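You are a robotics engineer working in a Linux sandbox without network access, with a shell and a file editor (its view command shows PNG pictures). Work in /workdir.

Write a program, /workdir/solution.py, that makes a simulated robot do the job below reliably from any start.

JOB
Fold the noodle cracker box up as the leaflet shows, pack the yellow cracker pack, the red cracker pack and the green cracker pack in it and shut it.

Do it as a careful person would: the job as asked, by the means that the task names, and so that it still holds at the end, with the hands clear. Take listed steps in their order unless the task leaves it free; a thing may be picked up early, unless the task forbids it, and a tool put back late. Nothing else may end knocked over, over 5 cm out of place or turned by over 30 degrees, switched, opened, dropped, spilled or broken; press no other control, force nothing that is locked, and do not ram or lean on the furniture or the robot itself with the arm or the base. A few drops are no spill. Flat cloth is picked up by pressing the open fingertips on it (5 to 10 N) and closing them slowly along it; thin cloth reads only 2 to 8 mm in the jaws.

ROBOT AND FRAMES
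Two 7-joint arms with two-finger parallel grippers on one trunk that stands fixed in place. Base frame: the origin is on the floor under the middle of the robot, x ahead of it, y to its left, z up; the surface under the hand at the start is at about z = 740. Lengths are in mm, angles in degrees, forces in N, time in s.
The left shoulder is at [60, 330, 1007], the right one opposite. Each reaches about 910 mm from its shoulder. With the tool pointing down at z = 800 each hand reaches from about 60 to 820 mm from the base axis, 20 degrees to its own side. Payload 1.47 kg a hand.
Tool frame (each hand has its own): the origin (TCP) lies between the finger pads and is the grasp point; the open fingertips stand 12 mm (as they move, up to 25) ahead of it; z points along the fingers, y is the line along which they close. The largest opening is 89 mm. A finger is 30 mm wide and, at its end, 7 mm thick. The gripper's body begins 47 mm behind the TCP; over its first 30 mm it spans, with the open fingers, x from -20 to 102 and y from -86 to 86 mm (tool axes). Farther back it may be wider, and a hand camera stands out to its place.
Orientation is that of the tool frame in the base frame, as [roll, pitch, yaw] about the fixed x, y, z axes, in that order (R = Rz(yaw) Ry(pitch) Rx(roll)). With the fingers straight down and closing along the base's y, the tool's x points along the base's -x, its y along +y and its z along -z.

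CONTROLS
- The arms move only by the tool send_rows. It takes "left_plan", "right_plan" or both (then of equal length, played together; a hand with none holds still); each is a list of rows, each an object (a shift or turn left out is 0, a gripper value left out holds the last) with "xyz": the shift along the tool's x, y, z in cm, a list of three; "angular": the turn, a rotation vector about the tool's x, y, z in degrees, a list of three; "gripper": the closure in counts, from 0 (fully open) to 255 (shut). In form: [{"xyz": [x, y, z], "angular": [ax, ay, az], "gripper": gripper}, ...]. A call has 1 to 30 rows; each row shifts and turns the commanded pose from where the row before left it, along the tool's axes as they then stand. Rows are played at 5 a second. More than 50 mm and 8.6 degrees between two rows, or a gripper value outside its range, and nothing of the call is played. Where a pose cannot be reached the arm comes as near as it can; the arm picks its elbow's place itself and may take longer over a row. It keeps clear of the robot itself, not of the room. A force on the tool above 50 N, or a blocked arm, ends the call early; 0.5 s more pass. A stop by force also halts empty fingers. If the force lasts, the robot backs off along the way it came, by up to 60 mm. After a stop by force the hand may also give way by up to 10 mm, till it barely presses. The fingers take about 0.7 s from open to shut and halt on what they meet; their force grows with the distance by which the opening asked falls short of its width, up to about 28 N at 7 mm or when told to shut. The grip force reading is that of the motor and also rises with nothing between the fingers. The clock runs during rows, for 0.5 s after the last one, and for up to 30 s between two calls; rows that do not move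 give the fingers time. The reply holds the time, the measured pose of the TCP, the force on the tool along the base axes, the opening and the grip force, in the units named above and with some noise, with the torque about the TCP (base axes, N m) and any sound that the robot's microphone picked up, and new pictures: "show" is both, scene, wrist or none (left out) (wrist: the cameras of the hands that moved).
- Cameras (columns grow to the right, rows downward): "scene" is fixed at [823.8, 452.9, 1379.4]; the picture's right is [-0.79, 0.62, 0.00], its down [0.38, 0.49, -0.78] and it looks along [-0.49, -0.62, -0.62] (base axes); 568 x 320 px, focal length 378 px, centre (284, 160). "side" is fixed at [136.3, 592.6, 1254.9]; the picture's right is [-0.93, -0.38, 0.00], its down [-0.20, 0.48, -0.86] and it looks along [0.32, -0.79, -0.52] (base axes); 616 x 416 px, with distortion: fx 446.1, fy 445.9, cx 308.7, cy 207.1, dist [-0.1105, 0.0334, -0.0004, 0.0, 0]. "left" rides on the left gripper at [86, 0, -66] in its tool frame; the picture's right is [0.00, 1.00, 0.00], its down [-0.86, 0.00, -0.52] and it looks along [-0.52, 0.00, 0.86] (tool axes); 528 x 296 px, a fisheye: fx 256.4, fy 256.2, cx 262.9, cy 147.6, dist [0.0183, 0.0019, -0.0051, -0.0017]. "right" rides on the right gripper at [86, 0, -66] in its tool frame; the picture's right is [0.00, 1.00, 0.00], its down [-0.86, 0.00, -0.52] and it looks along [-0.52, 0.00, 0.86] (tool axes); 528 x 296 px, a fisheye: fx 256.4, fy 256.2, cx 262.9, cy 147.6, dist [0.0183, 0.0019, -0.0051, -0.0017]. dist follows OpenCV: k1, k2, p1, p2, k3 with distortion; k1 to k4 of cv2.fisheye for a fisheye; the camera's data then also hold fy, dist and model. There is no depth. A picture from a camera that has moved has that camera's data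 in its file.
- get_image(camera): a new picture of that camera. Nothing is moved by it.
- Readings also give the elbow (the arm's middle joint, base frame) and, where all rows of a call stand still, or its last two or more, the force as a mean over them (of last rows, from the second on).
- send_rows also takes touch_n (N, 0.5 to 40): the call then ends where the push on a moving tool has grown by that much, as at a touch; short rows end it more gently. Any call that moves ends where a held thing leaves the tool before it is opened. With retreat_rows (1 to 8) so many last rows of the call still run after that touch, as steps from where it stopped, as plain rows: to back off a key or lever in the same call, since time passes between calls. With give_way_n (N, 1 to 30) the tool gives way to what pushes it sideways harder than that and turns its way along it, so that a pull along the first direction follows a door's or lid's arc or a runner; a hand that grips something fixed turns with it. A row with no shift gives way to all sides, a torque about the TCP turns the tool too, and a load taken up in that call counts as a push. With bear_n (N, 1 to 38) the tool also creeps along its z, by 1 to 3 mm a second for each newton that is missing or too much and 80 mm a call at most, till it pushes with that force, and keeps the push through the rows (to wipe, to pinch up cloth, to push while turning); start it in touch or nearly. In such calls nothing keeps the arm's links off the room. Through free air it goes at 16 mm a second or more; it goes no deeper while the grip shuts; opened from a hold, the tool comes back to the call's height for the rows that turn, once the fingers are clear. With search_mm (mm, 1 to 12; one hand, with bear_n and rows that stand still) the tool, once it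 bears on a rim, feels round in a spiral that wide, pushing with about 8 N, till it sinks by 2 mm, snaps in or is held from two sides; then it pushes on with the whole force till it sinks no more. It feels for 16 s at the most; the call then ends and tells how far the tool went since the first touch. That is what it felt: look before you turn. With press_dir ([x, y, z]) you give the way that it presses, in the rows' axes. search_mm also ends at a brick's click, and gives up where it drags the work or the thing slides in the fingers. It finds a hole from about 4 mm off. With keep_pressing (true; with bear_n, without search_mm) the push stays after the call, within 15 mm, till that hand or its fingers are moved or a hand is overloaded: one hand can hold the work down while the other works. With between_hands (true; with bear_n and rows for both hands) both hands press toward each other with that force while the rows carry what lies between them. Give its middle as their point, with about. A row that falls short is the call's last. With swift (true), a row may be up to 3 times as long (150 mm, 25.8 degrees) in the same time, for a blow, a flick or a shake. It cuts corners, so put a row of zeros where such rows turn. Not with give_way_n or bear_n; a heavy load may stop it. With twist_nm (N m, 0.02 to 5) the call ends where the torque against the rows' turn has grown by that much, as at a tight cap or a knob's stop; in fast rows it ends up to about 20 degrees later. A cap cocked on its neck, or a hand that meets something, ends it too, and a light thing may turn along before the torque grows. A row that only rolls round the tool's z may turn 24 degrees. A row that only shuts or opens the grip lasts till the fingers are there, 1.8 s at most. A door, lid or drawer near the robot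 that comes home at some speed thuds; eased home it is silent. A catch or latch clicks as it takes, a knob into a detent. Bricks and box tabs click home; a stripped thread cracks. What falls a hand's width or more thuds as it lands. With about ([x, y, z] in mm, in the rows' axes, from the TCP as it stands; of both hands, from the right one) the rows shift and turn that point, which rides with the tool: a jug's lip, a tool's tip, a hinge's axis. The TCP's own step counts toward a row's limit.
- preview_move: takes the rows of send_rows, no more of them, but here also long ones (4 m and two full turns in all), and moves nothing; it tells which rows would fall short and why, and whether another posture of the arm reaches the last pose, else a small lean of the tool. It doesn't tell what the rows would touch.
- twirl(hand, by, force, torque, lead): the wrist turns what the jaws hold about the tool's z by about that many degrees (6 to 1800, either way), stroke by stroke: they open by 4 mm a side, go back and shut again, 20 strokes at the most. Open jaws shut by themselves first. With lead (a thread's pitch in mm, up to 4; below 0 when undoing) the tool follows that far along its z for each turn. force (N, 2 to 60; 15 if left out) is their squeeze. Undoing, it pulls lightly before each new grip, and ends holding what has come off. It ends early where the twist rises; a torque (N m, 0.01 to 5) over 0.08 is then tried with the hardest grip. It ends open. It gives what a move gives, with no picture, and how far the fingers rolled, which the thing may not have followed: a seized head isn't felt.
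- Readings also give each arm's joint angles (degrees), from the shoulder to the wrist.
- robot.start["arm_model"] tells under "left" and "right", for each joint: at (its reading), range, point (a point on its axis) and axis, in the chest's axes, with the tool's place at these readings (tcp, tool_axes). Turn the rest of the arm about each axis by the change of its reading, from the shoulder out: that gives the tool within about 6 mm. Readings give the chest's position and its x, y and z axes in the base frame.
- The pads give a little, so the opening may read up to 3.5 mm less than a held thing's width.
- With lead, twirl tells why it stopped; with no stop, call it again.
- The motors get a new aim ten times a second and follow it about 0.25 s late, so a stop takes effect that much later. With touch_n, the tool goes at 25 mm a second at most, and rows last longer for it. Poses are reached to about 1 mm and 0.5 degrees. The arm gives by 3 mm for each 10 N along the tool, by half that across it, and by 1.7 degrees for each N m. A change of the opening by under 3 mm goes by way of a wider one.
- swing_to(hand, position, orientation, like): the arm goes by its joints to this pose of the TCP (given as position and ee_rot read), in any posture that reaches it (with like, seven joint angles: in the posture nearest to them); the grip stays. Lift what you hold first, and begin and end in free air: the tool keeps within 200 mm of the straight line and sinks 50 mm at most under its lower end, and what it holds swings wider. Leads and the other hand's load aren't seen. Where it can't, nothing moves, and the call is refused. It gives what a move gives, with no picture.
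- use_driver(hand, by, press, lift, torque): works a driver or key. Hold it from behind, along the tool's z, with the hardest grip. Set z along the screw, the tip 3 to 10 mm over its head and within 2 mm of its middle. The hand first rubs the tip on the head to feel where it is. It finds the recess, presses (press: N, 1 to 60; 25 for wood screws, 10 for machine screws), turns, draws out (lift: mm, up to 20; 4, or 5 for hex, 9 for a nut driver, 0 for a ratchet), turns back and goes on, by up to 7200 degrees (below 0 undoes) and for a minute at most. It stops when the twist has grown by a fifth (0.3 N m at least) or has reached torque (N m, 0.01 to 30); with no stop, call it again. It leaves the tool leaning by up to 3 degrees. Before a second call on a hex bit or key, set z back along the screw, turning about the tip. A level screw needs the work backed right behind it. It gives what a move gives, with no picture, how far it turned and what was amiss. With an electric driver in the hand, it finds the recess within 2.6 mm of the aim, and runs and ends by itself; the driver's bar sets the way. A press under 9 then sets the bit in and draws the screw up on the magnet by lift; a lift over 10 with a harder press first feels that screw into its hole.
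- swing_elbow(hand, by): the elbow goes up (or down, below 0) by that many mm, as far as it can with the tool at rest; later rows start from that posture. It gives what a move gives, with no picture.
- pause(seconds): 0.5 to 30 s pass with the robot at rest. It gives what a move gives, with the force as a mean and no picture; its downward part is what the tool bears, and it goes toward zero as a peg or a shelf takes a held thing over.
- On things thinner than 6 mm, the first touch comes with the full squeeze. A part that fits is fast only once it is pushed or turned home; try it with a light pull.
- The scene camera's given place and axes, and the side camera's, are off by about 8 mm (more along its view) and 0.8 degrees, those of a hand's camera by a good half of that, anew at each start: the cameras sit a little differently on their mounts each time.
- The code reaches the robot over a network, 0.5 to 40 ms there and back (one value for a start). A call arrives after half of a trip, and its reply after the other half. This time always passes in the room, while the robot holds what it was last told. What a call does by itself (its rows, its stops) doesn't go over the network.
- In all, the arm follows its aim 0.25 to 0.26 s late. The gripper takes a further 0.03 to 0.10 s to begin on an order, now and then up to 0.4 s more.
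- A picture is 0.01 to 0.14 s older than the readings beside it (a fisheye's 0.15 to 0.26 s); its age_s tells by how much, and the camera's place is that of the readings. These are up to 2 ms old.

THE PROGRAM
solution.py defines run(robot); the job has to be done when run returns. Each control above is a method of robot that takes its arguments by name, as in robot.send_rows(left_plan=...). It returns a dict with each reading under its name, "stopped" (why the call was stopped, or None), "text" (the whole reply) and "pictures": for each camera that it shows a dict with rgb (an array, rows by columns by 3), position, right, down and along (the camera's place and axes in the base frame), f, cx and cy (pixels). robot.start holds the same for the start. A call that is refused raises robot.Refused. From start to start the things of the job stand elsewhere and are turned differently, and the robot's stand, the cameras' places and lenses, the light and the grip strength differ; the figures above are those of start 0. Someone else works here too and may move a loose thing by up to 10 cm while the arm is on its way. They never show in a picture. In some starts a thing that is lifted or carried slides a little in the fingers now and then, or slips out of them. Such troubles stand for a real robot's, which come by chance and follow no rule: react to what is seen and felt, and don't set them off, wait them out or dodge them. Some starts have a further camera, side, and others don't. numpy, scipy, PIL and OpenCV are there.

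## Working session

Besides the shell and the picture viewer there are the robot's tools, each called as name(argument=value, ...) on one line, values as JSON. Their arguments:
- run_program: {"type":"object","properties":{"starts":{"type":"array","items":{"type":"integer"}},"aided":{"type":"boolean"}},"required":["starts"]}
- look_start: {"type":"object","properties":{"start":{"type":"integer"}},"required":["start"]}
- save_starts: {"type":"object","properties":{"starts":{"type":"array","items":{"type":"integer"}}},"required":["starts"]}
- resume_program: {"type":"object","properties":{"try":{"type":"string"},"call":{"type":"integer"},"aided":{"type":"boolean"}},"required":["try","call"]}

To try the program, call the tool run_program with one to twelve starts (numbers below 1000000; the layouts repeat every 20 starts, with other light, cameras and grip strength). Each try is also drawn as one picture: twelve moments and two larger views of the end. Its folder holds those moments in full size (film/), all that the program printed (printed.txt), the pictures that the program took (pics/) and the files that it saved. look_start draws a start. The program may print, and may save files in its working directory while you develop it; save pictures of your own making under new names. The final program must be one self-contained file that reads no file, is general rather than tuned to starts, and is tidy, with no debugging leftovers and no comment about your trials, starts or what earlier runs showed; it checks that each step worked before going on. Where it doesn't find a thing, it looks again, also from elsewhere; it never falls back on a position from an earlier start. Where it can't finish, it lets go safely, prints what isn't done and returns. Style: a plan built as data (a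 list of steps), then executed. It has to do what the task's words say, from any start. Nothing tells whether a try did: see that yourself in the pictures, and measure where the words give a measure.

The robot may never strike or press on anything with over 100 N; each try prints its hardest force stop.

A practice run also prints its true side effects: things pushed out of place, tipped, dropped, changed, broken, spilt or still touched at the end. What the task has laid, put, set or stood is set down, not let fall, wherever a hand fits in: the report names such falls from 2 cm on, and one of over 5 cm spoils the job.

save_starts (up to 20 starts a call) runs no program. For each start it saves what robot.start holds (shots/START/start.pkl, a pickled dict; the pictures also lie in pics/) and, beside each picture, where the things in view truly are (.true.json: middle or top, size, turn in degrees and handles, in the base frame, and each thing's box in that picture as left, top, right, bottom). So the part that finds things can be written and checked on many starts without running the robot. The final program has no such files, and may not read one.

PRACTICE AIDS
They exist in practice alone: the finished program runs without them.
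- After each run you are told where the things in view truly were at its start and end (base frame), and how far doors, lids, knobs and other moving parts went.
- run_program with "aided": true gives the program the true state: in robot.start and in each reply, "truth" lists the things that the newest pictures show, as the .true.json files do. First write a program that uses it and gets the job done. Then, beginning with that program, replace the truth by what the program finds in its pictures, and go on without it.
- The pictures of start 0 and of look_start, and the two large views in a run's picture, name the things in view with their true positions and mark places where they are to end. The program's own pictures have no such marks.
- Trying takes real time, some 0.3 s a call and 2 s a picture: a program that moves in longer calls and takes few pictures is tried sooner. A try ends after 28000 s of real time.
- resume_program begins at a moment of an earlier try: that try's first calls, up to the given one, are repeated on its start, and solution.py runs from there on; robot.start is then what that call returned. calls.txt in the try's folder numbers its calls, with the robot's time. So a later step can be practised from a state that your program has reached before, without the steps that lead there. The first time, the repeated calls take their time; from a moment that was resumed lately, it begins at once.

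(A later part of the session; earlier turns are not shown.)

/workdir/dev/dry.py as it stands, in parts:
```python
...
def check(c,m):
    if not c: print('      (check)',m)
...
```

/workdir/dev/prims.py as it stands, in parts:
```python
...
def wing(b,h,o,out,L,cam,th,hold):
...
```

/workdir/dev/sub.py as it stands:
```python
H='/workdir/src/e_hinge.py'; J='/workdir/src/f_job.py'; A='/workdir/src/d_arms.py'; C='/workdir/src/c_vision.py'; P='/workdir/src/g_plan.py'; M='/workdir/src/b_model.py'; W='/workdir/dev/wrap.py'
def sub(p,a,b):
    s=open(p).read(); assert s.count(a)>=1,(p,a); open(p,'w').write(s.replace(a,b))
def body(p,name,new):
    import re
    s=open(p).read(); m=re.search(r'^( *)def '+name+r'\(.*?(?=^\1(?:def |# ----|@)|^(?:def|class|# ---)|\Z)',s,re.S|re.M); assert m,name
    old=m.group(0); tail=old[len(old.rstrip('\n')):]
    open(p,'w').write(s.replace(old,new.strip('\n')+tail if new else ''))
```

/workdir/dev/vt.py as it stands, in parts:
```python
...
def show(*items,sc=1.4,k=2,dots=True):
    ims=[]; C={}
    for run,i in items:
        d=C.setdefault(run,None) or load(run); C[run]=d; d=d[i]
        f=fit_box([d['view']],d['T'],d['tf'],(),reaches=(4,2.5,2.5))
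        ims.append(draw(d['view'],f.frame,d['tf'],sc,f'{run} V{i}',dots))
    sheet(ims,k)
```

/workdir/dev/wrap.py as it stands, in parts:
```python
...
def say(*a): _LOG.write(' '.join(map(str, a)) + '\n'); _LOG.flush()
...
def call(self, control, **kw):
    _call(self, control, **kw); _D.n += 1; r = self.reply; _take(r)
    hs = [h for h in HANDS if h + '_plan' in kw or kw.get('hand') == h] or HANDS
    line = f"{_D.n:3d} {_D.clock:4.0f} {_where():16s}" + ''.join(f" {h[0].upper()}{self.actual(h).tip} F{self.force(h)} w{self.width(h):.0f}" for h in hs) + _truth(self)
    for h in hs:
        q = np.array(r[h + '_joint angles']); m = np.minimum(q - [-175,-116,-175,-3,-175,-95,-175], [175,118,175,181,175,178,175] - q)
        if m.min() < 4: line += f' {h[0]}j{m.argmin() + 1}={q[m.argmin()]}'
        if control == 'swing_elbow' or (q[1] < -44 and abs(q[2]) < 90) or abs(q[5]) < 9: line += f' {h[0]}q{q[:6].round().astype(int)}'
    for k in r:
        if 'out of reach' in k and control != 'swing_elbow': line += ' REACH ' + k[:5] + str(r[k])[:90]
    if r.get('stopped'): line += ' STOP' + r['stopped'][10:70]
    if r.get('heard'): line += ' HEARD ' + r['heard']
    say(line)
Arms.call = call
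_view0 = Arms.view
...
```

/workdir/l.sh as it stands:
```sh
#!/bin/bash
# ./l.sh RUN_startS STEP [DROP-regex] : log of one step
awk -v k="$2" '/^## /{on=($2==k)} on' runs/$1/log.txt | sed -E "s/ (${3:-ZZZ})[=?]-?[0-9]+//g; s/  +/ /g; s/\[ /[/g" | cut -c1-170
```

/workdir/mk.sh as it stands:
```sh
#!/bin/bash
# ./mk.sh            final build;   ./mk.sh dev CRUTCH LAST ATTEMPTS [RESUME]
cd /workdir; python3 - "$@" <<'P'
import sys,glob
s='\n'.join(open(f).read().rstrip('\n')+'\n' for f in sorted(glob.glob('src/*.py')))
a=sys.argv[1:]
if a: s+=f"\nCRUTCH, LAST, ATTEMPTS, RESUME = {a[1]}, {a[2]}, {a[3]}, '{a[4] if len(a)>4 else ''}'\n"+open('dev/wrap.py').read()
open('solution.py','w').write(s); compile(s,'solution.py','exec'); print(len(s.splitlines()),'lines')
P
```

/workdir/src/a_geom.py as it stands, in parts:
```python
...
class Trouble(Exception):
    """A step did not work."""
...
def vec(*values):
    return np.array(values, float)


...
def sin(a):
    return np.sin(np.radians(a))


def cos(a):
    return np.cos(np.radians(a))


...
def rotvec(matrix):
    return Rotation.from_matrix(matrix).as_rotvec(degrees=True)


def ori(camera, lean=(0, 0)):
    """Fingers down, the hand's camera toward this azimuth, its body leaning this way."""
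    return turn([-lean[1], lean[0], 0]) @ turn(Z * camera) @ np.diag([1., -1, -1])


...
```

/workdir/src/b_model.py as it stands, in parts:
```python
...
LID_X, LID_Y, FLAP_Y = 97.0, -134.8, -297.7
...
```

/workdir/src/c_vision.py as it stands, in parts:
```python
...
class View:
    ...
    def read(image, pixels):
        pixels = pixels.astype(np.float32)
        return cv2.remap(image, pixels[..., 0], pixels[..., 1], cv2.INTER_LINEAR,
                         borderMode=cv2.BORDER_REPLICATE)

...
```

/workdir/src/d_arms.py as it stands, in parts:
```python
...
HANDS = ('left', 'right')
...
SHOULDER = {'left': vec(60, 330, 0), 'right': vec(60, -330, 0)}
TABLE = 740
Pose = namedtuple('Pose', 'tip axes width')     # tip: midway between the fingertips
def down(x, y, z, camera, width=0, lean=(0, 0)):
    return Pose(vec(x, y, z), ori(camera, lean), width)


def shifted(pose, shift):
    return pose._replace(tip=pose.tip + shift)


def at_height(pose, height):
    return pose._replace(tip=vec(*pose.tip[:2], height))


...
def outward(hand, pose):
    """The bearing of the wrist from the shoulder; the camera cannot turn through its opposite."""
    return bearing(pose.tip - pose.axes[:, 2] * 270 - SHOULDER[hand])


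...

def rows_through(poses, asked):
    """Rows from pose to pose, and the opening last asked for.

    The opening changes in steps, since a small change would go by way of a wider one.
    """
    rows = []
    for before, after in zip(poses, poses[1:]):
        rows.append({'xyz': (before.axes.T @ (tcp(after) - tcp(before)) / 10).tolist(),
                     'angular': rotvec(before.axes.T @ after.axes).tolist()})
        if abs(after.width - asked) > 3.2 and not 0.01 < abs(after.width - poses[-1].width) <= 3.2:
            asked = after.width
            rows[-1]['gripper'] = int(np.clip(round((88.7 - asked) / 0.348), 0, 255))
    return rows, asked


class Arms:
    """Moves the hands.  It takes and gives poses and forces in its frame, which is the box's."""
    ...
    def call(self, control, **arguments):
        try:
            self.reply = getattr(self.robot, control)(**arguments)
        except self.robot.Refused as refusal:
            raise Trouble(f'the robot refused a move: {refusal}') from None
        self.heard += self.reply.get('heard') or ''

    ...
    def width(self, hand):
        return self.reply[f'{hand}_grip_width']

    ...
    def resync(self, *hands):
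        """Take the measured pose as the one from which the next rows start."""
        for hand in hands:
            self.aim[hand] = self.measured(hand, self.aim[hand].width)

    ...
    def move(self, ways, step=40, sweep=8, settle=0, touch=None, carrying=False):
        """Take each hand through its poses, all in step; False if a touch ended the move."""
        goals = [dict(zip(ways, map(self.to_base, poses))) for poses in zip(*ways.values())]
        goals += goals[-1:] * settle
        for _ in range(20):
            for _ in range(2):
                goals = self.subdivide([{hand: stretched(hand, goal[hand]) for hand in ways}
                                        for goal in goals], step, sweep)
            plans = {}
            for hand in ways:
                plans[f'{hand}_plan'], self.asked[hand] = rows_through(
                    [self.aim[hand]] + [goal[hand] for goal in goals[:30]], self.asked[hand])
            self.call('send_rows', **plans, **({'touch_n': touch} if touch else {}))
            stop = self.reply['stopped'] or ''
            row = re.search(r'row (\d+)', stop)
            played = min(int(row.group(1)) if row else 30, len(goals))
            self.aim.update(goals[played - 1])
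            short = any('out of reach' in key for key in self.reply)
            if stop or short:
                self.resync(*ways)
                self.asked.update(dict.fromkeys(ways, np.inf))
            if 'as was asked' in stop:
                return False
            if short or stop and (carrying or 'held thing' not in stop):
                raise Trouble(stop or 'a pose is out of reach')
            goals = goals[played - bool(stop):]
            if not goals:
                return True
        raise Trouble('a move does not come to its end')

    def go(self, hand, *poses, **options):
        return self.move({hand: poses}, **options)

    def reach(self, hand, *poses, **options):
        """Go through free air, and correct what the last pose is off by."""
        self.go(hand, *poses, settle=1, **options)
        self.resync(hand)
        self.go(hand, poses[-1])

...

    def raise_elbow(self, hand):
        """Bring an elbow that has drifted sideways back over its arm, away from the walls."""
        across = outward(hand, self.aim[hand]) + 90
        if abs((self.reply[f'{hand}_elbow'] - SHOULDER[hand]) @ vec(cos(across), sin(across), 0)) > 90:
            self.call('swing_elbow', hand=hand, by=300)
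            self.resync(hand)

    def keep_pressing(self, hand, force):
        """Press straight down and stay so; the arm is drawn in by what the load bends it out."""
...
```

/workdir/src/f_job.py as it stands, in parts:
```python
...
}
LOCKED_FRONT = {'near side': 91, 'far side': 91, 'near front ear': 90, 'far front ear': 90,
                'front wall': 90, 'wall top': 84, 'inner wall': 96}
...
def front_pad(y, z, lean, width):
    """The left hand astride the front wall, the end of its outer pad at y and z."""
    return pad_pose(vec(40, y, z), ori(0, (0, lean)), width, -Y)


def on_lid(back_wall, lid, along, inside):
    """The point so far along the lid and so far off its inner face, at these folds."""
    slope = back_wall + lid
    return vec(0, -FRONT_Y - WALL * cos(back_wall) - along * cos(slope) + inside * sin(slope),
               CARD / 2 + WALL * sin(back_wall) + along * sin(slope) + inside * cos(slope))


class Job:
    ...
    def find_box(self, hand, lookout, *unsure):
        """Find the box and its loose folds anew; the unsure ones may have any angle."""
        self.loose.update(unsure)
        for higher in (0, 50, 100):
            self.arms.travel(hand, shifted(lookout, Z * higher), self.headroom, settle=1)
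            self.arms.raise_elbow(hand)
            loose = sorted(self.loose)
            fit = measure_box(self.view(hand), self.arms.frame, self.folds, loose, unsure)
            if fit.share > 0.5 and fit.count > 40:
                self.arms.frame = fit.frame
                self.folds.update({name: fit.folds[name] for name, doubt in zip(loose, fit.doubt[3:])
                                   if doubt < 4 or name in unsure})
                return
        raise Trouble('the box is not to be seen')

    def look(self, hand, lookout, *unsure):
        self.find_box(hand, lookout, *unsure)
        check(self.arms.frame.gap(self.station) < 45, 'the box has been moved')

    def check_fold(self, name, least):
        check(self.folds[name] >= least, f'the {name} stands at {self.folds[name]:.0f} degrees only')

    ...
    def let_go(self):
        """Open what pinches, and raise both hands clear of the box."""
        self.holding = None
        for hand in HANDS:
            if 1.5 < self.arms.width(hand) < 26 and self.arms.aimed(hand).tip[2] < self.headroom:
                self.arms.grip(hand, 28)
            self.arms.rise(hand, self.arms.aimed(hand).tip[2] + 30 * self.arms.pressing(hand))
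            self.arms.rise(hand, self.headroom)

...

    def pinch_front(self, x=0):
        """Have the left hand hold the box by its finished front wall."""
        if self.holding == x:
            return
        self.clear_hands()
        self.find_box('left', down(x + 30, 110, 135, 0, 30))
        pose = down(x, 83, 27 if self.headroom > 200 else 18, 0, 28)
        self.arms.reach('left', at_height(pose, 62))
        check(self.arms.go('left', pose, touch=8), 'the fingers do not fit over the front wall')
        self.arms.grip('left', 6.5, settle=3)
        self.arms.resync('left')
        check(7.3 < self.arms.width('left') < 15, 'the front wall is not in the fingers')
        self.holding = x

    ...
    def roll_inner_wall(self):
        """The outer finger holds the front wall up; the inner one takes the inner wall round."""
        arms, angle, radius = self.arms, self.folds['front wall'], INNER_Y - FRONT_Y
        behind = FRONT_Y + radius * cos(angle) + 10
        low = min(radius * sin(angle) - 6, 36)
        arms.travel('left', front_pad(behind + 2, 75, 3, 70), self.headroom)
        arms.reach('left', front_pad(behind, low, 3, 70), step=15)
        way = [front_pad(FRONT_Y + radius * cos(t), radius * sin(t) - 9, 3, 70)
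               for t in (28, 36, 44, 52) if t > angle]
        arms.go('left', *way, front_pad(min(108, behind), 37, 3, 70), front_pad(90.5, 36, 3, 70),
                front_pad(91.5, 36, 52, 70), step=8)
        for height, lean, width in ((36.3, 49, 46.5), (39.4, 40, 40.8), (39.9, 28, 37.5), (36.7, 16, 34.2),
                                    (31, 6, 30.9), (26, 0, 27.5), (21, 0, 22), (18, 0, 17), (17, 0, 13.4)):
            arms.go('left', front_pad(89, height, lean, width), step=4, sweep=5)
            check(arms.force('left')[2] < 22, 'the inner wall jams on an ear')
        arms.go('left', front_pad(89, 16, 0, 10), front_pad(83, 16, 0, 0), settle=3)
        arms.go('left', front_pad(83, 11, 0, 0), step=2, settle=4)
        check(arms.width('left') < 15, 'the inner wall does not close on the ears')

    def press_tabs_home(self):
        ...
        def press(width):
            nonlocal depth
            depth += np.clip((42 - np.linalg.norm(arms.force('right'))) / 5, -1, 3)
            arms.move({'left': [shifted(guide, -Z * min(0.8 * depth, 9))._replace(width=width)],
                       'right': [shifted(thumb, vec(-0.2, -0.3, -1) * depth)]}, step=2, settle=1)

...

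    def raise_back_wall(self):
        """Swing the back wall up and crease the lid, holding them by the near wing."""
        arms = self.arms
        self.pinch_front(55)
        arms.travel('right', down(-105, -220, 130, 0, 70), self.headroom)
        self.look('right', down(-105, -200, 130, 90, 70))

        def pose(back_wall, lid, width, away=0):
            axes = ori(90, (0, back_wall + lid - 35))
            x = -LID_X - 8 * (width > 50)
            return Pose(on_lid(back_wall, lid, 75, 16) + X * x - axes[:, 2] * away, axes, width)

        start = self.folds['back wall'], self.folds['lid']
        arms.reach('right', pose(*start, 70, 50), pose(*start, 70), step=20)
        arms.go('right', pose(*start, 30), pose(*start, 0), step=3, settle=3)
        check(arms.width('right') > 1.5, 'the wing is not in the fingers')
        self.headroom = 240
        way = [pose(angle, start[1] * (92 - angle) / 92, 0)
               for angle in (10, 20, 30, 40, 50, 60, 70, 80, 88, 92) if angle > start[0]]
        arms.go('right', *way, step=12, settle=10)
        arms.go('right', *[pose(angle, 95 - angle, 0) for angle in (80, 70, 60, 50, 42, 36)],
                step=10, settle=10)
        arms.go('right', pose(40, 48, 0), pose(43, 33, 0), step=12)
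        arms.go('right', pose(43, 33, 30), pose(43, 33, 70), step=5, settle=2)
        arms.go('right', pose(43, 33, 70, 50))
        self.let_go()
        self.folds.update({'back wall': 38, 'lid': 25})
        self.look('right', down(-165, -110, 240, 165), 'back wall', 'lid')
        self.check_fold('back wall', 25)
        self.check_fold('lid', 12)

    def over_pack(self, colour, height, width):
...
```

```bash
cd /workdir && cat dev/vt.py; ./l.sh 051_start18 9 'NS|FS|NBE|FBE|NFE|FFE' | sed -n '14,64p' | cut -c1-140
```

```text
import sys,pickle,glob,time
exec(''.join(open('/workdir/src/'+f).read() for f in ('a_geom.py','b_model.py','c_vision.py')))
np.set_printoptions(suppress=True,precision=2,linewidth=200)
def load(run):
    "views of runs/<run>: dicts with view, F (believed frame), T (true frame), tf (true folds)"
    out=pickle.load(open(glob.glob(f'/workdir/runs/{run}')[0]+'/log.pkl','rb'))['views']
    for i,d in enumerate(out):
        p=dict(d['picture']); p['rgb']=cv2.imdecode(p['rgb'],1); d['view']=View(d['hand'],p,d['blobs'],d['mount']); d['i']=i; d['run']=run
        d['F']=Frame(*d['frame']); d['T']=d['tframe'] and Frame(*d['tframe'][:2],d['frame'][2],d['tframe'][3]); d['tf']={**d['folds'],**d['tfolds']}
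    return out
def draw(v,fr,folds,sc=1.5,text='',dots=True):
    im=cv2.resize(v.picture['rgb'],None,fx=sc,fy=sc,interpolation=cv2.INTER_CUBIC)
    pa,lo,px,no=visible_edges(v,fr,folds)
    if len(px) and dots:
        off,c=v.find_steps(v.green,px,no,2.5)
        for p,o,k in zip(px,off,c): cv2.circle(im,tuple(int(round(a*4)) for a in (p+0.5)*sc-0.5),5,(0,255,0) if abs(o)<1.2 and k>0.12 else (255,0,0),-1,cv2.LINE_AA,2)
    cv2.putText(im,text,(5,18),0,0.6,(0,255,255),2)
    return im
def sheet(ims,k=2):
    while len(ims)%k: ims.append(ims[0]*0)
    cv2.imwrite('/workdir/pics/v.png',np.vstack([np.hstack(ims[i:i+k]) for i in range(0,len(ims),k)])[...,::-1])
def show(*items,sc=1.4,k=2,dots=True):
    ims=[]; C={}
    for run,i in items:
        d=C.setdefault(run,None) or load(run); C[run]=d; d=d[i]
        f=fit_box([d['view']],d['T'],d['tf'],(),reaches=(4,2.5,2.5))
        ims.append(draw(d['view'],f.frame,d['tf'],sc,f'{run} V{i}',dots))
    sheet(ims,k)
224 330 roll_inner_:1226 L[39.1 72.1 47.9] F[0.1 2.1 -0.7] w37 box[1.2 1. ]-0 FW=89 WT=2 IW=89
225 331 roll_inner_:1226 L[39.4 71.6 42.3] F[-0.2 1.8 1.9] w34 box[1.2 1. ]-0 FW=90 WT=4 IW=104
226 332 roll_inner_:1226 L[40. 72.7 35.1] F[0.2 3.9 4.5] w32 box[1.2 1. ]-0 FW=90 WT=5 IW=119
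227 334 roll_inner_:1226 L[40.3 74.1 28.7] F[1.1 0.1 2.8] w30 box[1.2 1. ]-0 FW=90 WT=6 IW=129
228 335 roll_inner_:1226 L[39.5 77. 22.8] F[-2.1 1.2 2.5] w24 box[1.2 1. ]-0 FW=90 WT=8 IW=140
229 336 roll_inner_:1226 L[39.6 77.9 22.7] F[-2.2 2.4 7.6] w22 box[1.2 1. ]-0 FW=90 WT=12 IW=139
230 337 roll_inner_:1226 L[39.6 78.4 22.7] F[-1.2 0.8 7.8] w20 box[1.2 1. ]-0 FW=91 WT=15 IW=139
231 339 roll_inner_:1228 L[39.6 79. 22.2] F[-1.9 2.5 11.3] w19 box[1.2 1. ]-0 FW=91 WT=19 IW=137
232 341 roll_inner_:1229 L[39.6 80.4 19.9] F[-4.1 7. 17.5] w17 box[1.2 1. ]-0 FW=91 WT=30 IW=133
!! Could not fold the inner wall over the ears and lock its tabs: the inner wall does not close on the ears.
233 343 let_go:968 L[39.3 80.5 12.2] F[-0.6 -0.6 2.9] w28 box[1.2 1. ]-0 FW=90 WT=25 IW=133
234 344 let_go:970 L[40.3 82.8 98.2] F[0.1 0.8 0.4] w28 box[1.2 1. ]1 FW=52 WT=14 IW=82
235 345 let_go:969 R[9.7 -52.2 22.5] F[0.2 -0.1 -0.3] w0 box[1.2 1. ]1 FW=52 WT=14 IW=82
236 346 let_go:970 R[9.4 -52.5 101.5] F[-0.8 0. 0.2] w0 box[1.2 1. ]1 FW=52 WT=14 IW=82
237 348 clear_hands:979 L[-0. 129.7 150. ] F[-0.4 1.1 0.2] w0 R[-18.8 -220.4 149. ] F[-0.4 -0.6 0.5] w0 box[1.2 1. ]1 FW=52 WT=14 IW=82
238 349 find_box:919 L[31.5 79.9 191. ] F[-0.1 0.8 0.1] w60 box[1.2 1. ]1 FW=52 WT=14 IW=82
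 V28 l share 0.79 n302 0.1s doubt[0.4 0.6 0.1] err[0.5 0.5]-0.7 FBE-32 FS90(90) FW51(52) IW70(82)! NBE-36(-33) NS71 BAD
240 350 clear_hands:979 L[0.1 129.9 149.3] F[0.3 0.9 -0.6] w0 R[-19.6 -220.1 150.6] F[-0.4 -0.6 0.1] w0 box[0. 0.]0 FW=52 WT=14 IW=82
241 351 hold_down:989 L[19.6 148.9 124.7] F[0. 0.2 0.9] w60 box[0. 0.]0 FW=52 WT=14 IW=82
242 353 hold_down:992 R[13.5 -57.1 64.6] F[0.4 -0.1 -0.8] w0 box[0. 0.]0 FW=52 WT=14 IW=82
243 356 hold_down:993 R[15. -58.5 11.4] F[-0.5 -0.8 0.6] w0 box[0. 0.]0 FW=52 WT=14 IW=82
244 357 hold_down:994 R[14.7 -58.4 11.4] F[0.1 0.2 -0.1] w0 box[0. 0.]0 FW=52 WT=14 IW=82
245 357 hold_down:994 R[15.8 -57.8 10.4] F[-0.3 0.3 -0.7] w0 box[0. 0.]0 FW=52 WT=14 IW=82
246 360 keep_pressi:708 R[16.3 -58.1 5.3] F[-4.6 2.3 23.9] w0 box[0. 0.]0 FW=52 WT=14 IW=82
247 361 find_box:919 L[19.7 151.2 125.6] F[0.4 0.8 -0.5] w60 box[0. 0.]0 FW=52 WT=14 IW=82
 V29 l share 0.83 n209 0.3s doubt[0.4 1. 0.1] err[-1.7 0.4]-0.5 FBE-32(-33) FS87(90) FW*51(52) NS90(91)
249 362 roll_inner_:1218 L[38.9 100. 76.1] F[0.5 -0.2 0.2] w70 box[1.7 -0.4]0 FW=52 WT=14 IW=82
250 364 roll_inner_:1219 L[39.4 94.8 38.4] F[0.5 -0.7 0.2] w70 box[1.7 -0.4]0 FW=52 WT=14 IW=82
251 365 roll_inner_:1219 L[40.3 97.1 38.7] F[0.3 -0.3 0.1] w70 box[1.7 -0.4]0 FW=52 WT=14 IW=82
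252 368 roll_inner_:1222 L[41.9 71.8 64.9] F[-0.3 1.7 -0.2] w71 box[2.7 -0.5]0 FW=79 WT=14 IW=81
253 369 roll_inner_:1226 L[41.5 74.2 55.4] F[0.8 2.7 0.8] w47 box[2.7 -0.5]0 FW=85 WT=14 IW=81
254 370 roll_inner_:1226 L[40.2 74.4 52.5] F[-0.1 1.8 -1.1] w41 box[2.7 -0.5]0 FW=84 WT=14 IW=81 lq[5 38 49 124 25 -3]
255 372 roll_inner_:1226 L[40.9 73.2 49.1] F[-0.5 2.7 -1.6] w38 box[2.7 -0.5]0 FW=85 WT=14 IW=81
256 373 roll_inner_:1226 L[41.2 73.1 42.7] F[0.5 1.5 1. ] w34 box[2.7 -0.5]0 FW=87 WT=16 IW=95
257 375 roll_inner_:1226 L[40.6 73.4 33.6] F[-0.4 1.9 2.7] w31 box[2.7 -0.5]0 FW=87 WT=19 IW=111
258 376 roll_inner_:1226 L[40.8 75.1 27.5] F[0.6 0.1 2.2] w27 box[2.7 -0.5]0 FW=88 WT=20 IW=123
259 378 roll_inner_:1226 L[40.7 76.9 22.1] F[0.4 -1.6 3.2] w22 box[2.7 -0.5]0 FW=90 WT=22 IW=131
260 379 roll_inner_:1226 L[40.9 77.9 20.8] F[0.9 -2.8 4.2] w19 box[2.7 -0.5]0 FW=90 WT=25 IW=134
261 380 roll_inner_:1226 L[40.8 78.8 19.6] F[-0.3 -4.3 2.9] w17 box[2.7 -0.5]0 FW=91 WT=30 IW=132
262 382 roll_inner_:1228 L[40.9 80.1 18.6] F[-0.5 -3.7 4.5] w14 box[2.7 -0.5]0 FW=91 WT=38 IW=130
263 384 roll_inner_:1229 L[41. 81.8 16.9] F[-1.7 1.5 11.3] w11 box[2.7 -0.5]0 FW=91 WT=50 IW=125
264 384 press_tabs_:1235 R[12.9 -58.6 24. ] F[-0.3 -0.2 -0.6] w0 box[2.7 -0.5]0 FW=91 WT=56 IW=123
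265 385 press_tabs_:1236 R[12.8 -58.7 93.8] F[-0.2 0.8 -0.7] w0 box[2.7 -0.5]-1 FW=91 WT=58 IW=121
266 391 press_tabs_:1240 R[-77.9 -89.2 101.7] F[0.5 0.6 -0.1] w0 box[3.6 -1.6]-1 FW=90 WT=59 IW=120
267 393 press_tabs_:1241 R[-64.7 84.4 70.8] F[0.7 0.4 -1. ] w0 box[3.6 -1.6]-1 FW=90 WT=59 IW=120
268 394 press_tabs_:1241 R[-65.7 84.8 69.7] F[0.8 0.3 -1.2] w0 box[3.6 -1.6]-1 FW=90 WT=59 IW=120
269 395 press_tabs_:1242 R[-65.9 85.9 56.2] F[-0.5 -0.2 0.9] w0 box[3.6 -1.6]-1 FW=90 WT=59 IW=120
270 397 press_tabs_:1252 L[41.5 82.5 11.4] F[0.1 2.2 5.7] w10 R[-65.4 84. 54.8] F[1.5 1.3 2.5] w0 box[2.7 -0.5]0 FW=90 WT=58 IW=120
271 398 press_tabs_:1252 L[41.7 82.6 8.2] F[-0.6 2.9 4.9] w10 R[-65.8 84. 53.9] F[1.6 -1.1 5.7] w0 box[2.7 -0.5]0 FW=90 WT=59 IW=120
272 399 press_tabs_:1252 L[42.1 82.8 5.4] F[-0.2 1.2 5.2] w9 R[-65.8 83.9 53.3] F[-3. -0.5 14.7] w0 box[2.7 -0.5]-1 FW=90 WT=60 IW=119
273 400 press_tabs_:1252 L[42. 82.9 4.3] F[-1.5 2. 5.4] w9 R[-65.9 83.9 52.7] F[-3.5 -1.2 18. ] w0 box[2.7 -0.5]-1 FW=90 WT=67 IW=113
```

```bash
cd /workdir && for s in 1 8 2 16 13; do echo "== $s"; ./l.sh 051_start$s 9 'NS|FS|NBE|FBE|NFE|FFE|FW|BW' | grep -E 'press_tabs_:125|:1229' | awk '{$2="";$3="";print}' | sed -E 's/box[^ ]* [^]]*\][^ ]*//' | cut -c1-135; done | head -70; grep -n 'def grab_front' -A8 dev/prims.py
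```

```text
== 1
202   L[39.9 81.7 20.1] F[-4. 7.3 18.3] w12  WT=48 IW=126
209   L[41.5 81.3 13.8] F[-0.8 1.4 8.4] w10 R[-66.1 84. 54.6] F[1.2 0.9 2.6] w0  WT=59 IW=120
210   L[41.6 81.4 11.5] F[0.2 0.5 7.6] w9 R[-66.1 83.6 53.7] F[-1.7 -0.1 8.7] w0  WT=60 IW=119
211   L[41.5 81.4 8.5] F[0.9 0.6 7.8] w9 R[-66.1 83.5 53.4] F[-2.5 1.1 13.8] w0  WT=62 IW=118
212   L[41.4 81.5 7.1] F[0.7 -0.1 6.9] w9 R[-66.2 83.2 52.7] F[-4.6 0.1 21.7] w0  WT=67 IW=113
213   L[41.7 81.5 6.3] F[0.8 0.9 8.2] w9 R[-66.2 83.3 52.4] F[-3.2 1.1 25.8] w0  WT=70 IW=110
214   L[41.7 81.6 6.1] F[2.6 -0.9 7. ] w9 R[-66.2 84. 51.9] F[-5.8 -1.5 36.3] w0  WT=72 IW=109
215   L[41.6 81.9 5. ] F[1.9 -0. 4.5] w9 R[-66.1 83.9 50.8] F[-3.7 -3.6 35.3] w0  WT=83 IW=98 HEARD click, click
216   L[40.1 82.7 3.1] F[0.3 0.4 1.2] w13 R[-66.1 84.1 50.8] F[-5.5 -1.4 37.4] w0  WT=83 IW=97
217   L[40.1 82.7 3.1] F[0.9 0.1 1.9] w13 R[-66. 84.1 50.7] F[-6.2 -1. 38.2] w0  WT=84 IW=96
218   L[40. 82.7 3.1] F[1.4 -0.8 2. ] w13 R[-65.9 84.2 50.6] F[-6.4 -2.7 41.8] w0  WT=85 IW=95
219   L[40. 82.7 3.1] F[1.5 0.2 1.9] w13 R[-65.8 84.3 50.5] F[-6.2 -2.3 41. ] w0  WT=86 IW=95
220   R[-78. -109.8 108.6] F[0.2 -0.6 0.3] w0  WT=84 IW=95
== 8
233   L[40.9 81.1 20.2] F[-3. 5.9 18.5] w14  WT=38 IW=130
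240   L[41.7 81.3 12.5] F[-0.3 1.5 8.1] w10 R[-66.5 84.5 54.3] F[1.1 0.7 2.8] w0  WT=59 IW=120
241   L[41.5 81.3 10. ] F[0.1 1.7 5.7] w9 R[-66.5 84.4 53.5] F[1. 0. 8.8] w0  WT=60 IW=120
242   L[41.7 81.5 7.8] F[0. 1.3 7.6] w9 R[-66.4 84.4 53.2] F[0.1 -1.4 13.1] w0  WT=60 IW=119
243   L[41.8 81.5 5.7] F[0.2 1.7 6.4] w9 R[-66.4 84.3 52.5] F[0.2 -1.1 18.6] w0  WT=67 IW=113
244   L[41.8 81.5 5.4] F[0.5 0.8 5.3] w9 R[-66.4 84.4 52.3] F[-1. -1. 23.] w0  WT=69 IW=111
245   L[41.9 81.6 5.3] F[0.6 1.6 5.3] w9 R[-66.4 84.8 52.1] F[-2.6 -2.1 30.7] w0  WT=70 IW=110
246   L[42. 81.6 5.2] F[0.9 1.2 5.6] w9 R[-66.3 84.9 52. ] F[-3.2 -2.7 34.7] w0  WT=71 IW=109
247   L[41.8 81.9 4.1] F[1.5 0. 3. ] w9 R[-66.3 84.8 50.9] F[-2.3 -2.8 37.4] w0  WT=83 IW=98 HEARD click, click
248   L[40.1 82. 2.9] F[0.1 -1.1 1.3] w13 R[-66.3 84.9 50.9] F[-3.5 -2.4 37. ] w0  WT=83 IW=98
249   L[40.1 82.3 2.9] F[0.3 -0.7 2.4] w13 R[-66.3 85.1 50.8] F[-3.2 -2.4 38.3] w0  WT=83 IW=97
250   L[40.1 82.4 2.9] F[-0.2 -0.7 2.1] w13 R[-66.2 85.4 50.5] F[-3.6 -3.3 41.7] w0  WT=85 IW=96
251   L[40.4 82.4 3. ] F[0.6 -1. 2.4] w13 R[-66.1 85.3 50.5] F[-3.8 -2.7 41.1] w0  WT=85 IW=95
252   R[-80.1 -108.6 109.3] F[0.1 -0. -0.3] w0  WT=84 IW=96
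== 2
223   L[41.2 81.8 20.2] F[-3.9 6.6 19.1] w13  WT=44 IW=127
230   L[42.3 81.6 13.6] F[-0.2 1.2 9.7] w9 R[-65.4 81. 54.5] F[0.6 2.2 2.6] w0  WT=60 IW=120
231   L[42.2 81.7 11.8] F[2. 2.6 8.2] w9 R[-65.6 80.9 53.6] F[-0.1 -0.6 8.1] w0  WT=60 IW=119
232   L[42.2 81.7 8.9] F[0.2 2.9 9.3] w9 R[-65.6 80.8 53.3] F[1. -0.5 13.1] w0  WT=61 IW=119
233   L[42.4 81.6 6.2] F[-0.2 2. 8.5] w9 R[-65.7 80.8 53.1] F[-1.3 -0.6 16.5] w0  WT=64 IW=116
234   L[42.3 81.4 5. ] F[0.6 2. 6.2] w10 R[-65.5 80.9 52.2] F[-0.6 -1.2 19.6] w0  WT=75 IW=105
235   L[42.2 81.4 4.2] F[1. 1.7 4.8] w10 R[-65.5 80.8 51.8] F[0.4 -1.7 24.4] w0  WT=80 IW=100 HEARD click, click
236   L[39.3 81.6 3. ] F[0.7 0.2 2.8] w13 R[-65.7 81.4 51.4] F[-1.6 -3. 32.9] w0  WT=81 IW=98
237   L[39.3 81.6 3. ] F[0.9 1.4 3.2] w13 R[-65.6 81.5 51.3] F[-2.2 -2.3 33. ] w0  WT=81 IW=98
238   L[39.3 81.6 3.1] F[-0.6 0.8 2.5] w13 R[-65.6 81.7 51.1] F[-0.2 -2.4 35.7] w0  WT=83 IW=98
239   L[39.3 81.6 3.1] F[0.2 0.8 2.5] w13 R[-65.6 81.8 51.1] F[-0.4 -2.6 36.1] w0  WT=84 IW=97
240   R[-80.8 -113.3 110.7] F[0.1 -0. 0.3] w0  WT=82 IW=97
== 16
218   L[40.2 81. 19.7] F[-2.9 3.3 15.9] w14  WT=40 IW=129
225   L[41.2 81.5 13.6] F[0. 0.1 6.3] w9 R[-65.4 83.4 54.3] F[0.5 0.5 0.9] w0  WT=59 IW=120
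226   L[41.2 81.4 11.2] F[0.7 0.5 7.7] w9 R[-65.4 83.2 53.5] F[-1. 0.9 7.5] w0  WT=60 IW=119
227   L[41.1 81.5 9.2] F[0.8 -0.5 5.9] w9 R[-65.5 83.3 53.2] F[-2.8 0.9 14.4] w0  WT=61 IW=119
228   L[41.1 81.6 6.9] F[2.2 -0.1 7.1] w9 R[-65.5 83. 52. ] F[-0.4 -0.1 16.8] w0  WT=73 IW=107
229   L[40.8 81.6 6.1] F[0.7 -0.5 4.7] w9 R[-65.5 83.1 51.2] F[-3.6 -1.8 23.6] w0  WT=80 IW=100 HEARD click, click
230   L[39.2 83.1 3. ] F[0.6 0.4 2.2] w13 R[-65.4 83.4 51.1] F[-5.8 -1.6 31.5] w0  WT=80 IW=100
231   L[39.3 83.2 3. ] F[-0.1 0. 2.6] w13 R[-65.3 83.5 50.8] F[-7.2 -1.7 36.5] w0  WT=82 IW=98
232   L[39.3 83.2 3. ] F[0.4 -0.2 2.7] w13 R[-65.2 83.4 50.7] F[-7. -1.5 39.6] w0  WT=84 IW=97
233   L[39.4 83.2 3. ] F[1. 0. 2.] w13 R[-65.1 83.3 51. ] F[-6.3 -1.4 38.6] w0  WT=84 IW=97
234   R[-78.9 -112. 109.1] F[0. -0.7 0.7] w0  WT=82 IW=97
== 13
237   L[39.9 80.1 19.2] F[-3.8 1.7 15.2] w16  WT=33 IW=132
269   L[39. 81.6 16.7] F[-4.1 2.4 13.2] w12  WT=47 IW=126
276   L[40.4 81.9 12.3] F[-1.4 1.6 6.4] w10 R[-65.9 84.9 53.8] F[-2. 0.2 4.3] w0  WT=59 IW=120
277   L[40.9 81.9 8.8] F[-0.2 1.2 5.6] w10 R[-66. 84.8 53.3] F[-0.8 -1.5 10.5] w0  WT=60 IW=120
278   L[40.7 82.3 7.2] F[2. -0.3 4. ] w9 R[-65.9 84.8 53. ] F[-4.8 -2.7 18.3] w0  WT=62 IW=118
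279   L[40.6 82.2 4.8] F[1.1 -0.6 4. ] w9 R[-65.9 84.6 51.4] F[-3.7 -0.8 21. ] w0  WT=80 IW=101
280   L[40.6 82.3 4.7] F[0. 0.9 4.7] w9 R[-65.9 84.9 51.3] F[-5.1 -1.8 26.2] w0  WT=80 IW=100 HEARD click, click
281   L[39.7 82.4 3. ] F[0.1 -0.4 3.3] w13 R[-65.8 85.1 51.2] F[-6.8 -1.8 33.8] w0  WT=81 IW=100
282   L[39.8 82.5 3. ] F[0.3 -0.7 2.2] w13 R[-65.8 85.5 50.9] F[-6.5 -2. 38.3] w0  WT=83 IW=97
283   L[39.9 82.5 3. ] F[1. -1.2 3.1] w13 R[-65.8 85.6 50.9] F[-6.9 -2.4 39.3] w0  WT=83 IW=97
284   L[40.1 82.6 3. ] F[0.8 -0.6 2.6] w13 R[-65.5 85.7 50.8] F[-5.8 -2.3 38.2] w0  WT=84 IW=96
285   R[-81.9 -110.2 107.8] F[0.2 0.6 0. ] w0  WT=82 IW=97
102:def grab_front(b,h='left',x=0):
103-    b.at('',**{h:[((x,83,90),ori(0),40),((x,83,18),ori(0),40)]},step=25)
104-    b.go('grab',**{h:[((x,83,18),ori(0),0)]},settle=3,sync=True)
105-def drop_front(b,h='left'):
106-    t,R,w=b.cur(h); b.go('',**{h:[(t,R,40)]},settle=2); b.up(h,90)
107-def carry(b,x,y,a,h='left'):
108-    t,R,w=b.cur(h); b.frame(x,y,a); b.go('carry',**{h:[(t,R,w)]},step=15,astep=3)
109-def wing(b,h,o,out,L,cam,th,hold):
110-    P=lift2(b,h,o,out,L,cam,fine=True)
```

```bash
cd /workdir && cat > /tmp/ed.py <<'E'
exec(open('/workdir/dev/sub.py').read())
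sub(J,"""        arms.go('left', front_pad(83, 11, 0, 0), step=2, settle=4)
        check(arms.width('left') < 15, 'the inner wall does not close on the ears')""","""        for height in (11, 10, 9, 8):
            arms.go('left', front_pad(83, height, 0, 0), step=2, settle=8)
            if arms.width('left') < 13:
                return
        raise Trouble('the inner wall does not close on the ears')""")
sub(J,"[shifted(guide, -Z * min(0.8 * depth, 9))._replace(width=width)]","[at_height(guide, max(guide.tip[2] - 0.8 * depth, 4))._replace(width=width)]")
sub(J,"""        for hand in HANDS:
            if 1.5 < self.arms.width(hand)""","""        for hand in ('right', 'left'):
            if 1.5 < self.arms.width(hand)""")
sub(J,"def pinch_front(self, x=0):","def pinch_front(self, x=0, lean=0):")
sub(J,"else 18, 0, 28)","else 18, 0, 28, (lean, 0))")
sub(J,"self.pinch_front(55)","self.pinch_front(52, 25)")
sub(J,"back_wall + lid - 35))","back_wall + lid - 45))")
body(A,'raise_elbow','''
    def raise_elbow(self, hand):
        """Bring an elbow that has drifted sideways back over its arm, away from the walls."""
        across = outward(hand, self.aim[hand]) + 90 * np.sign(SHOULDER[hand][1])
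        aside = (self.reply[f'{hand}_elbow'] - SHOULDER[hand]) @ vec(cos(across), sin(across), 0)
        if self.aim[hand].tip[2] > TABLE + 90 and not -130 < aside < 60:
            self.call('swing_elbow', hand=hand, by=300)
''')
sub(A,"""            plans = {}
            for hand in ways:
                plans[f'{hand}_plan'], self.asked[hand] = rows_through(
                    [self.aim[hand]] + [goal[hand] for goal in goals[:30]], self.asked[hand])""","""            plans, count = {}, rows_at_once([self.aim] + goals)
            for hand in ways:
                plans[f'{hand}_plan'], self.asked[hand] = rows_through(
                    [self.aim[hand]] + [goal[hand] for goal in goals[:count]], self.asked[hand])""")
sub(A,"played = min(int(row.group(1)) if row else 30, len(goals))","played = min(int(row.group(1)), count) if row else count")
sub(A,"""            goals = goals[played - bool(stop):]
""","""            for hand in ways:
                self.raise_elbow(hand)
            goals = goals[played - bool(stop):]
""")
sub(A,'''def rows_through(''','''def rows_at_once(goals):
    """How many rows to send in one call; long turns in the air are split, as they swing the elbows."""
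    spins = np.cumsum([max(abs(rotvec(a[hand].axes.T @ b[hand].axes)[2]) * (b[hand].tip[2] > TABLE + 90)
                           for hand in b) for a, b in zip(goals, goals[1:])])
    return min(30, len(spins), int(np.searchsorted(spins, 60)) + 1)


def rows_through(''')
sub(J,"""            self.arms.raise_elbow(hand)
            loose""","""            loose""")
sub(J,"""        for hand in HANDS:
            self.arms.resync(hand)
            self.arms.raise_elbow(hand)
""","""        self.arms.resync(*HANDS)
""")
body(J,'raise_back_wall','''
    def raise_back_wall(self):
        """Swing the back wall up and crease the lid, holding them by the near wing."""
        arms = self.arms
        self.pinch_front(52, 25)
        self.look('right', down(-105, -190, 130 if self.headroom < 200 else 230, 90, 70))

        def pose(back_wall, lid, width):
            tip = on_lid(back_wall, lid, 75, 16) - X * (LID_X + 8 * (width > 50))
            return Pose(tip, ori(90, (0, back_wall + lid - 45)), width)

        start = self.folds['back wall'], self.folds['lid']
        above = on_lid(*start, 75, 70) - on_lid(*start, 75, 16)
        arms.reach('right', shifted(pose(*start, 70), above), pose(*start, 70), step=20)
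        arms.go('right', pose(*start, 30), pose(*start, 0), step=3, settle=3)
        check(arms.width('right') > 1.5, 'the wing is not in the fingers')
        self.headroom = 240
        self.folds.update({'back wall': 45, 'lid': 25})
        self.loose.update(('back wall', 'lid'))
        way = [pose(angle, start[1] * (90 - angle) / 90, 0) for angle in range(10, 91, 10) if angle > start[0]]
        arms.go('right', *way, step=12, settle=5)
        arms.go('right', *[pose(angle, 92 - angle, 0) for angle in (80, 70, 60, 50, 42, 36)],
                step=10, settle=10)
        arms.go('right', pose(42, 46, 0), pose(47, 30, 0), step=12)
        arms.go('right', pose(47, 30, 30), pose(47, 30, 70), step=5, settle=2)
        arms.go('right', shifted(pose(47, 30, 70), (0, 45, 25)))
        self.let_go()
        self.look('right', LID_LOOKOUT, 'back wall', 'lid')
        self.check_fold('back wall', 25)
        self.check_fold('lid', 12)
''')
sub(J,"down(-165, -110, 240, 165)","LID_LOOKOUT")
sub(J,"LOCKED_FRONT = {","LID_LOOKOUT = down(-165, -110, 240, 165)\nLOCKED_FRONT = {")
sub(W,"""    say(line)
Arms.call""","""    if r['right_elbow'][1] < -490 or r['left_elbow'][1] > 520: line += f" ELBOW {r['left_elbow'][1]:.0f} {r['right_elbow'][1]:.0f}"
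    if control == 'swing_elbow' and 'ELBOW' not in line: return
    say(line)
Arms.call""")
E
python3 /tmp/ed.py && ./mk.sh dev 1 99 2 && python3 dev/dry.py 18 2>&1 | grep -v '(check)' | tail; cat > /tmp/v.py <<'E'
exec(open('/workdir/dev/vt.py').read())
show(('051_start8',33),('051_start8',35),('051_start13',46),('051_start2',28))
E
python3 /tmp/v.py
```

```text
1664 lines
   IK fold up the near side right [ 259. -213.  786.] err 0.0 [ 31. -29.   0. 180.  -5.  25. 120.]
   45s fold up the near side {'right': (138, 312)}
   close fold up the far side 131
   50s fold up the far side {'left': (486, 631)}
   IK turn in the near back ear right [ 258. -222.  774.] err 0.0 [ 29. -25.   0. 180.  -3.  22.  77.]
   25s turn in the near back ear {'right': (138, 299)}
   close crease the near wing 136
   42s crease the near wing {'right': (144, 355)}
   close crease the flap 136
18 time 726 calls 488 pics 71
```

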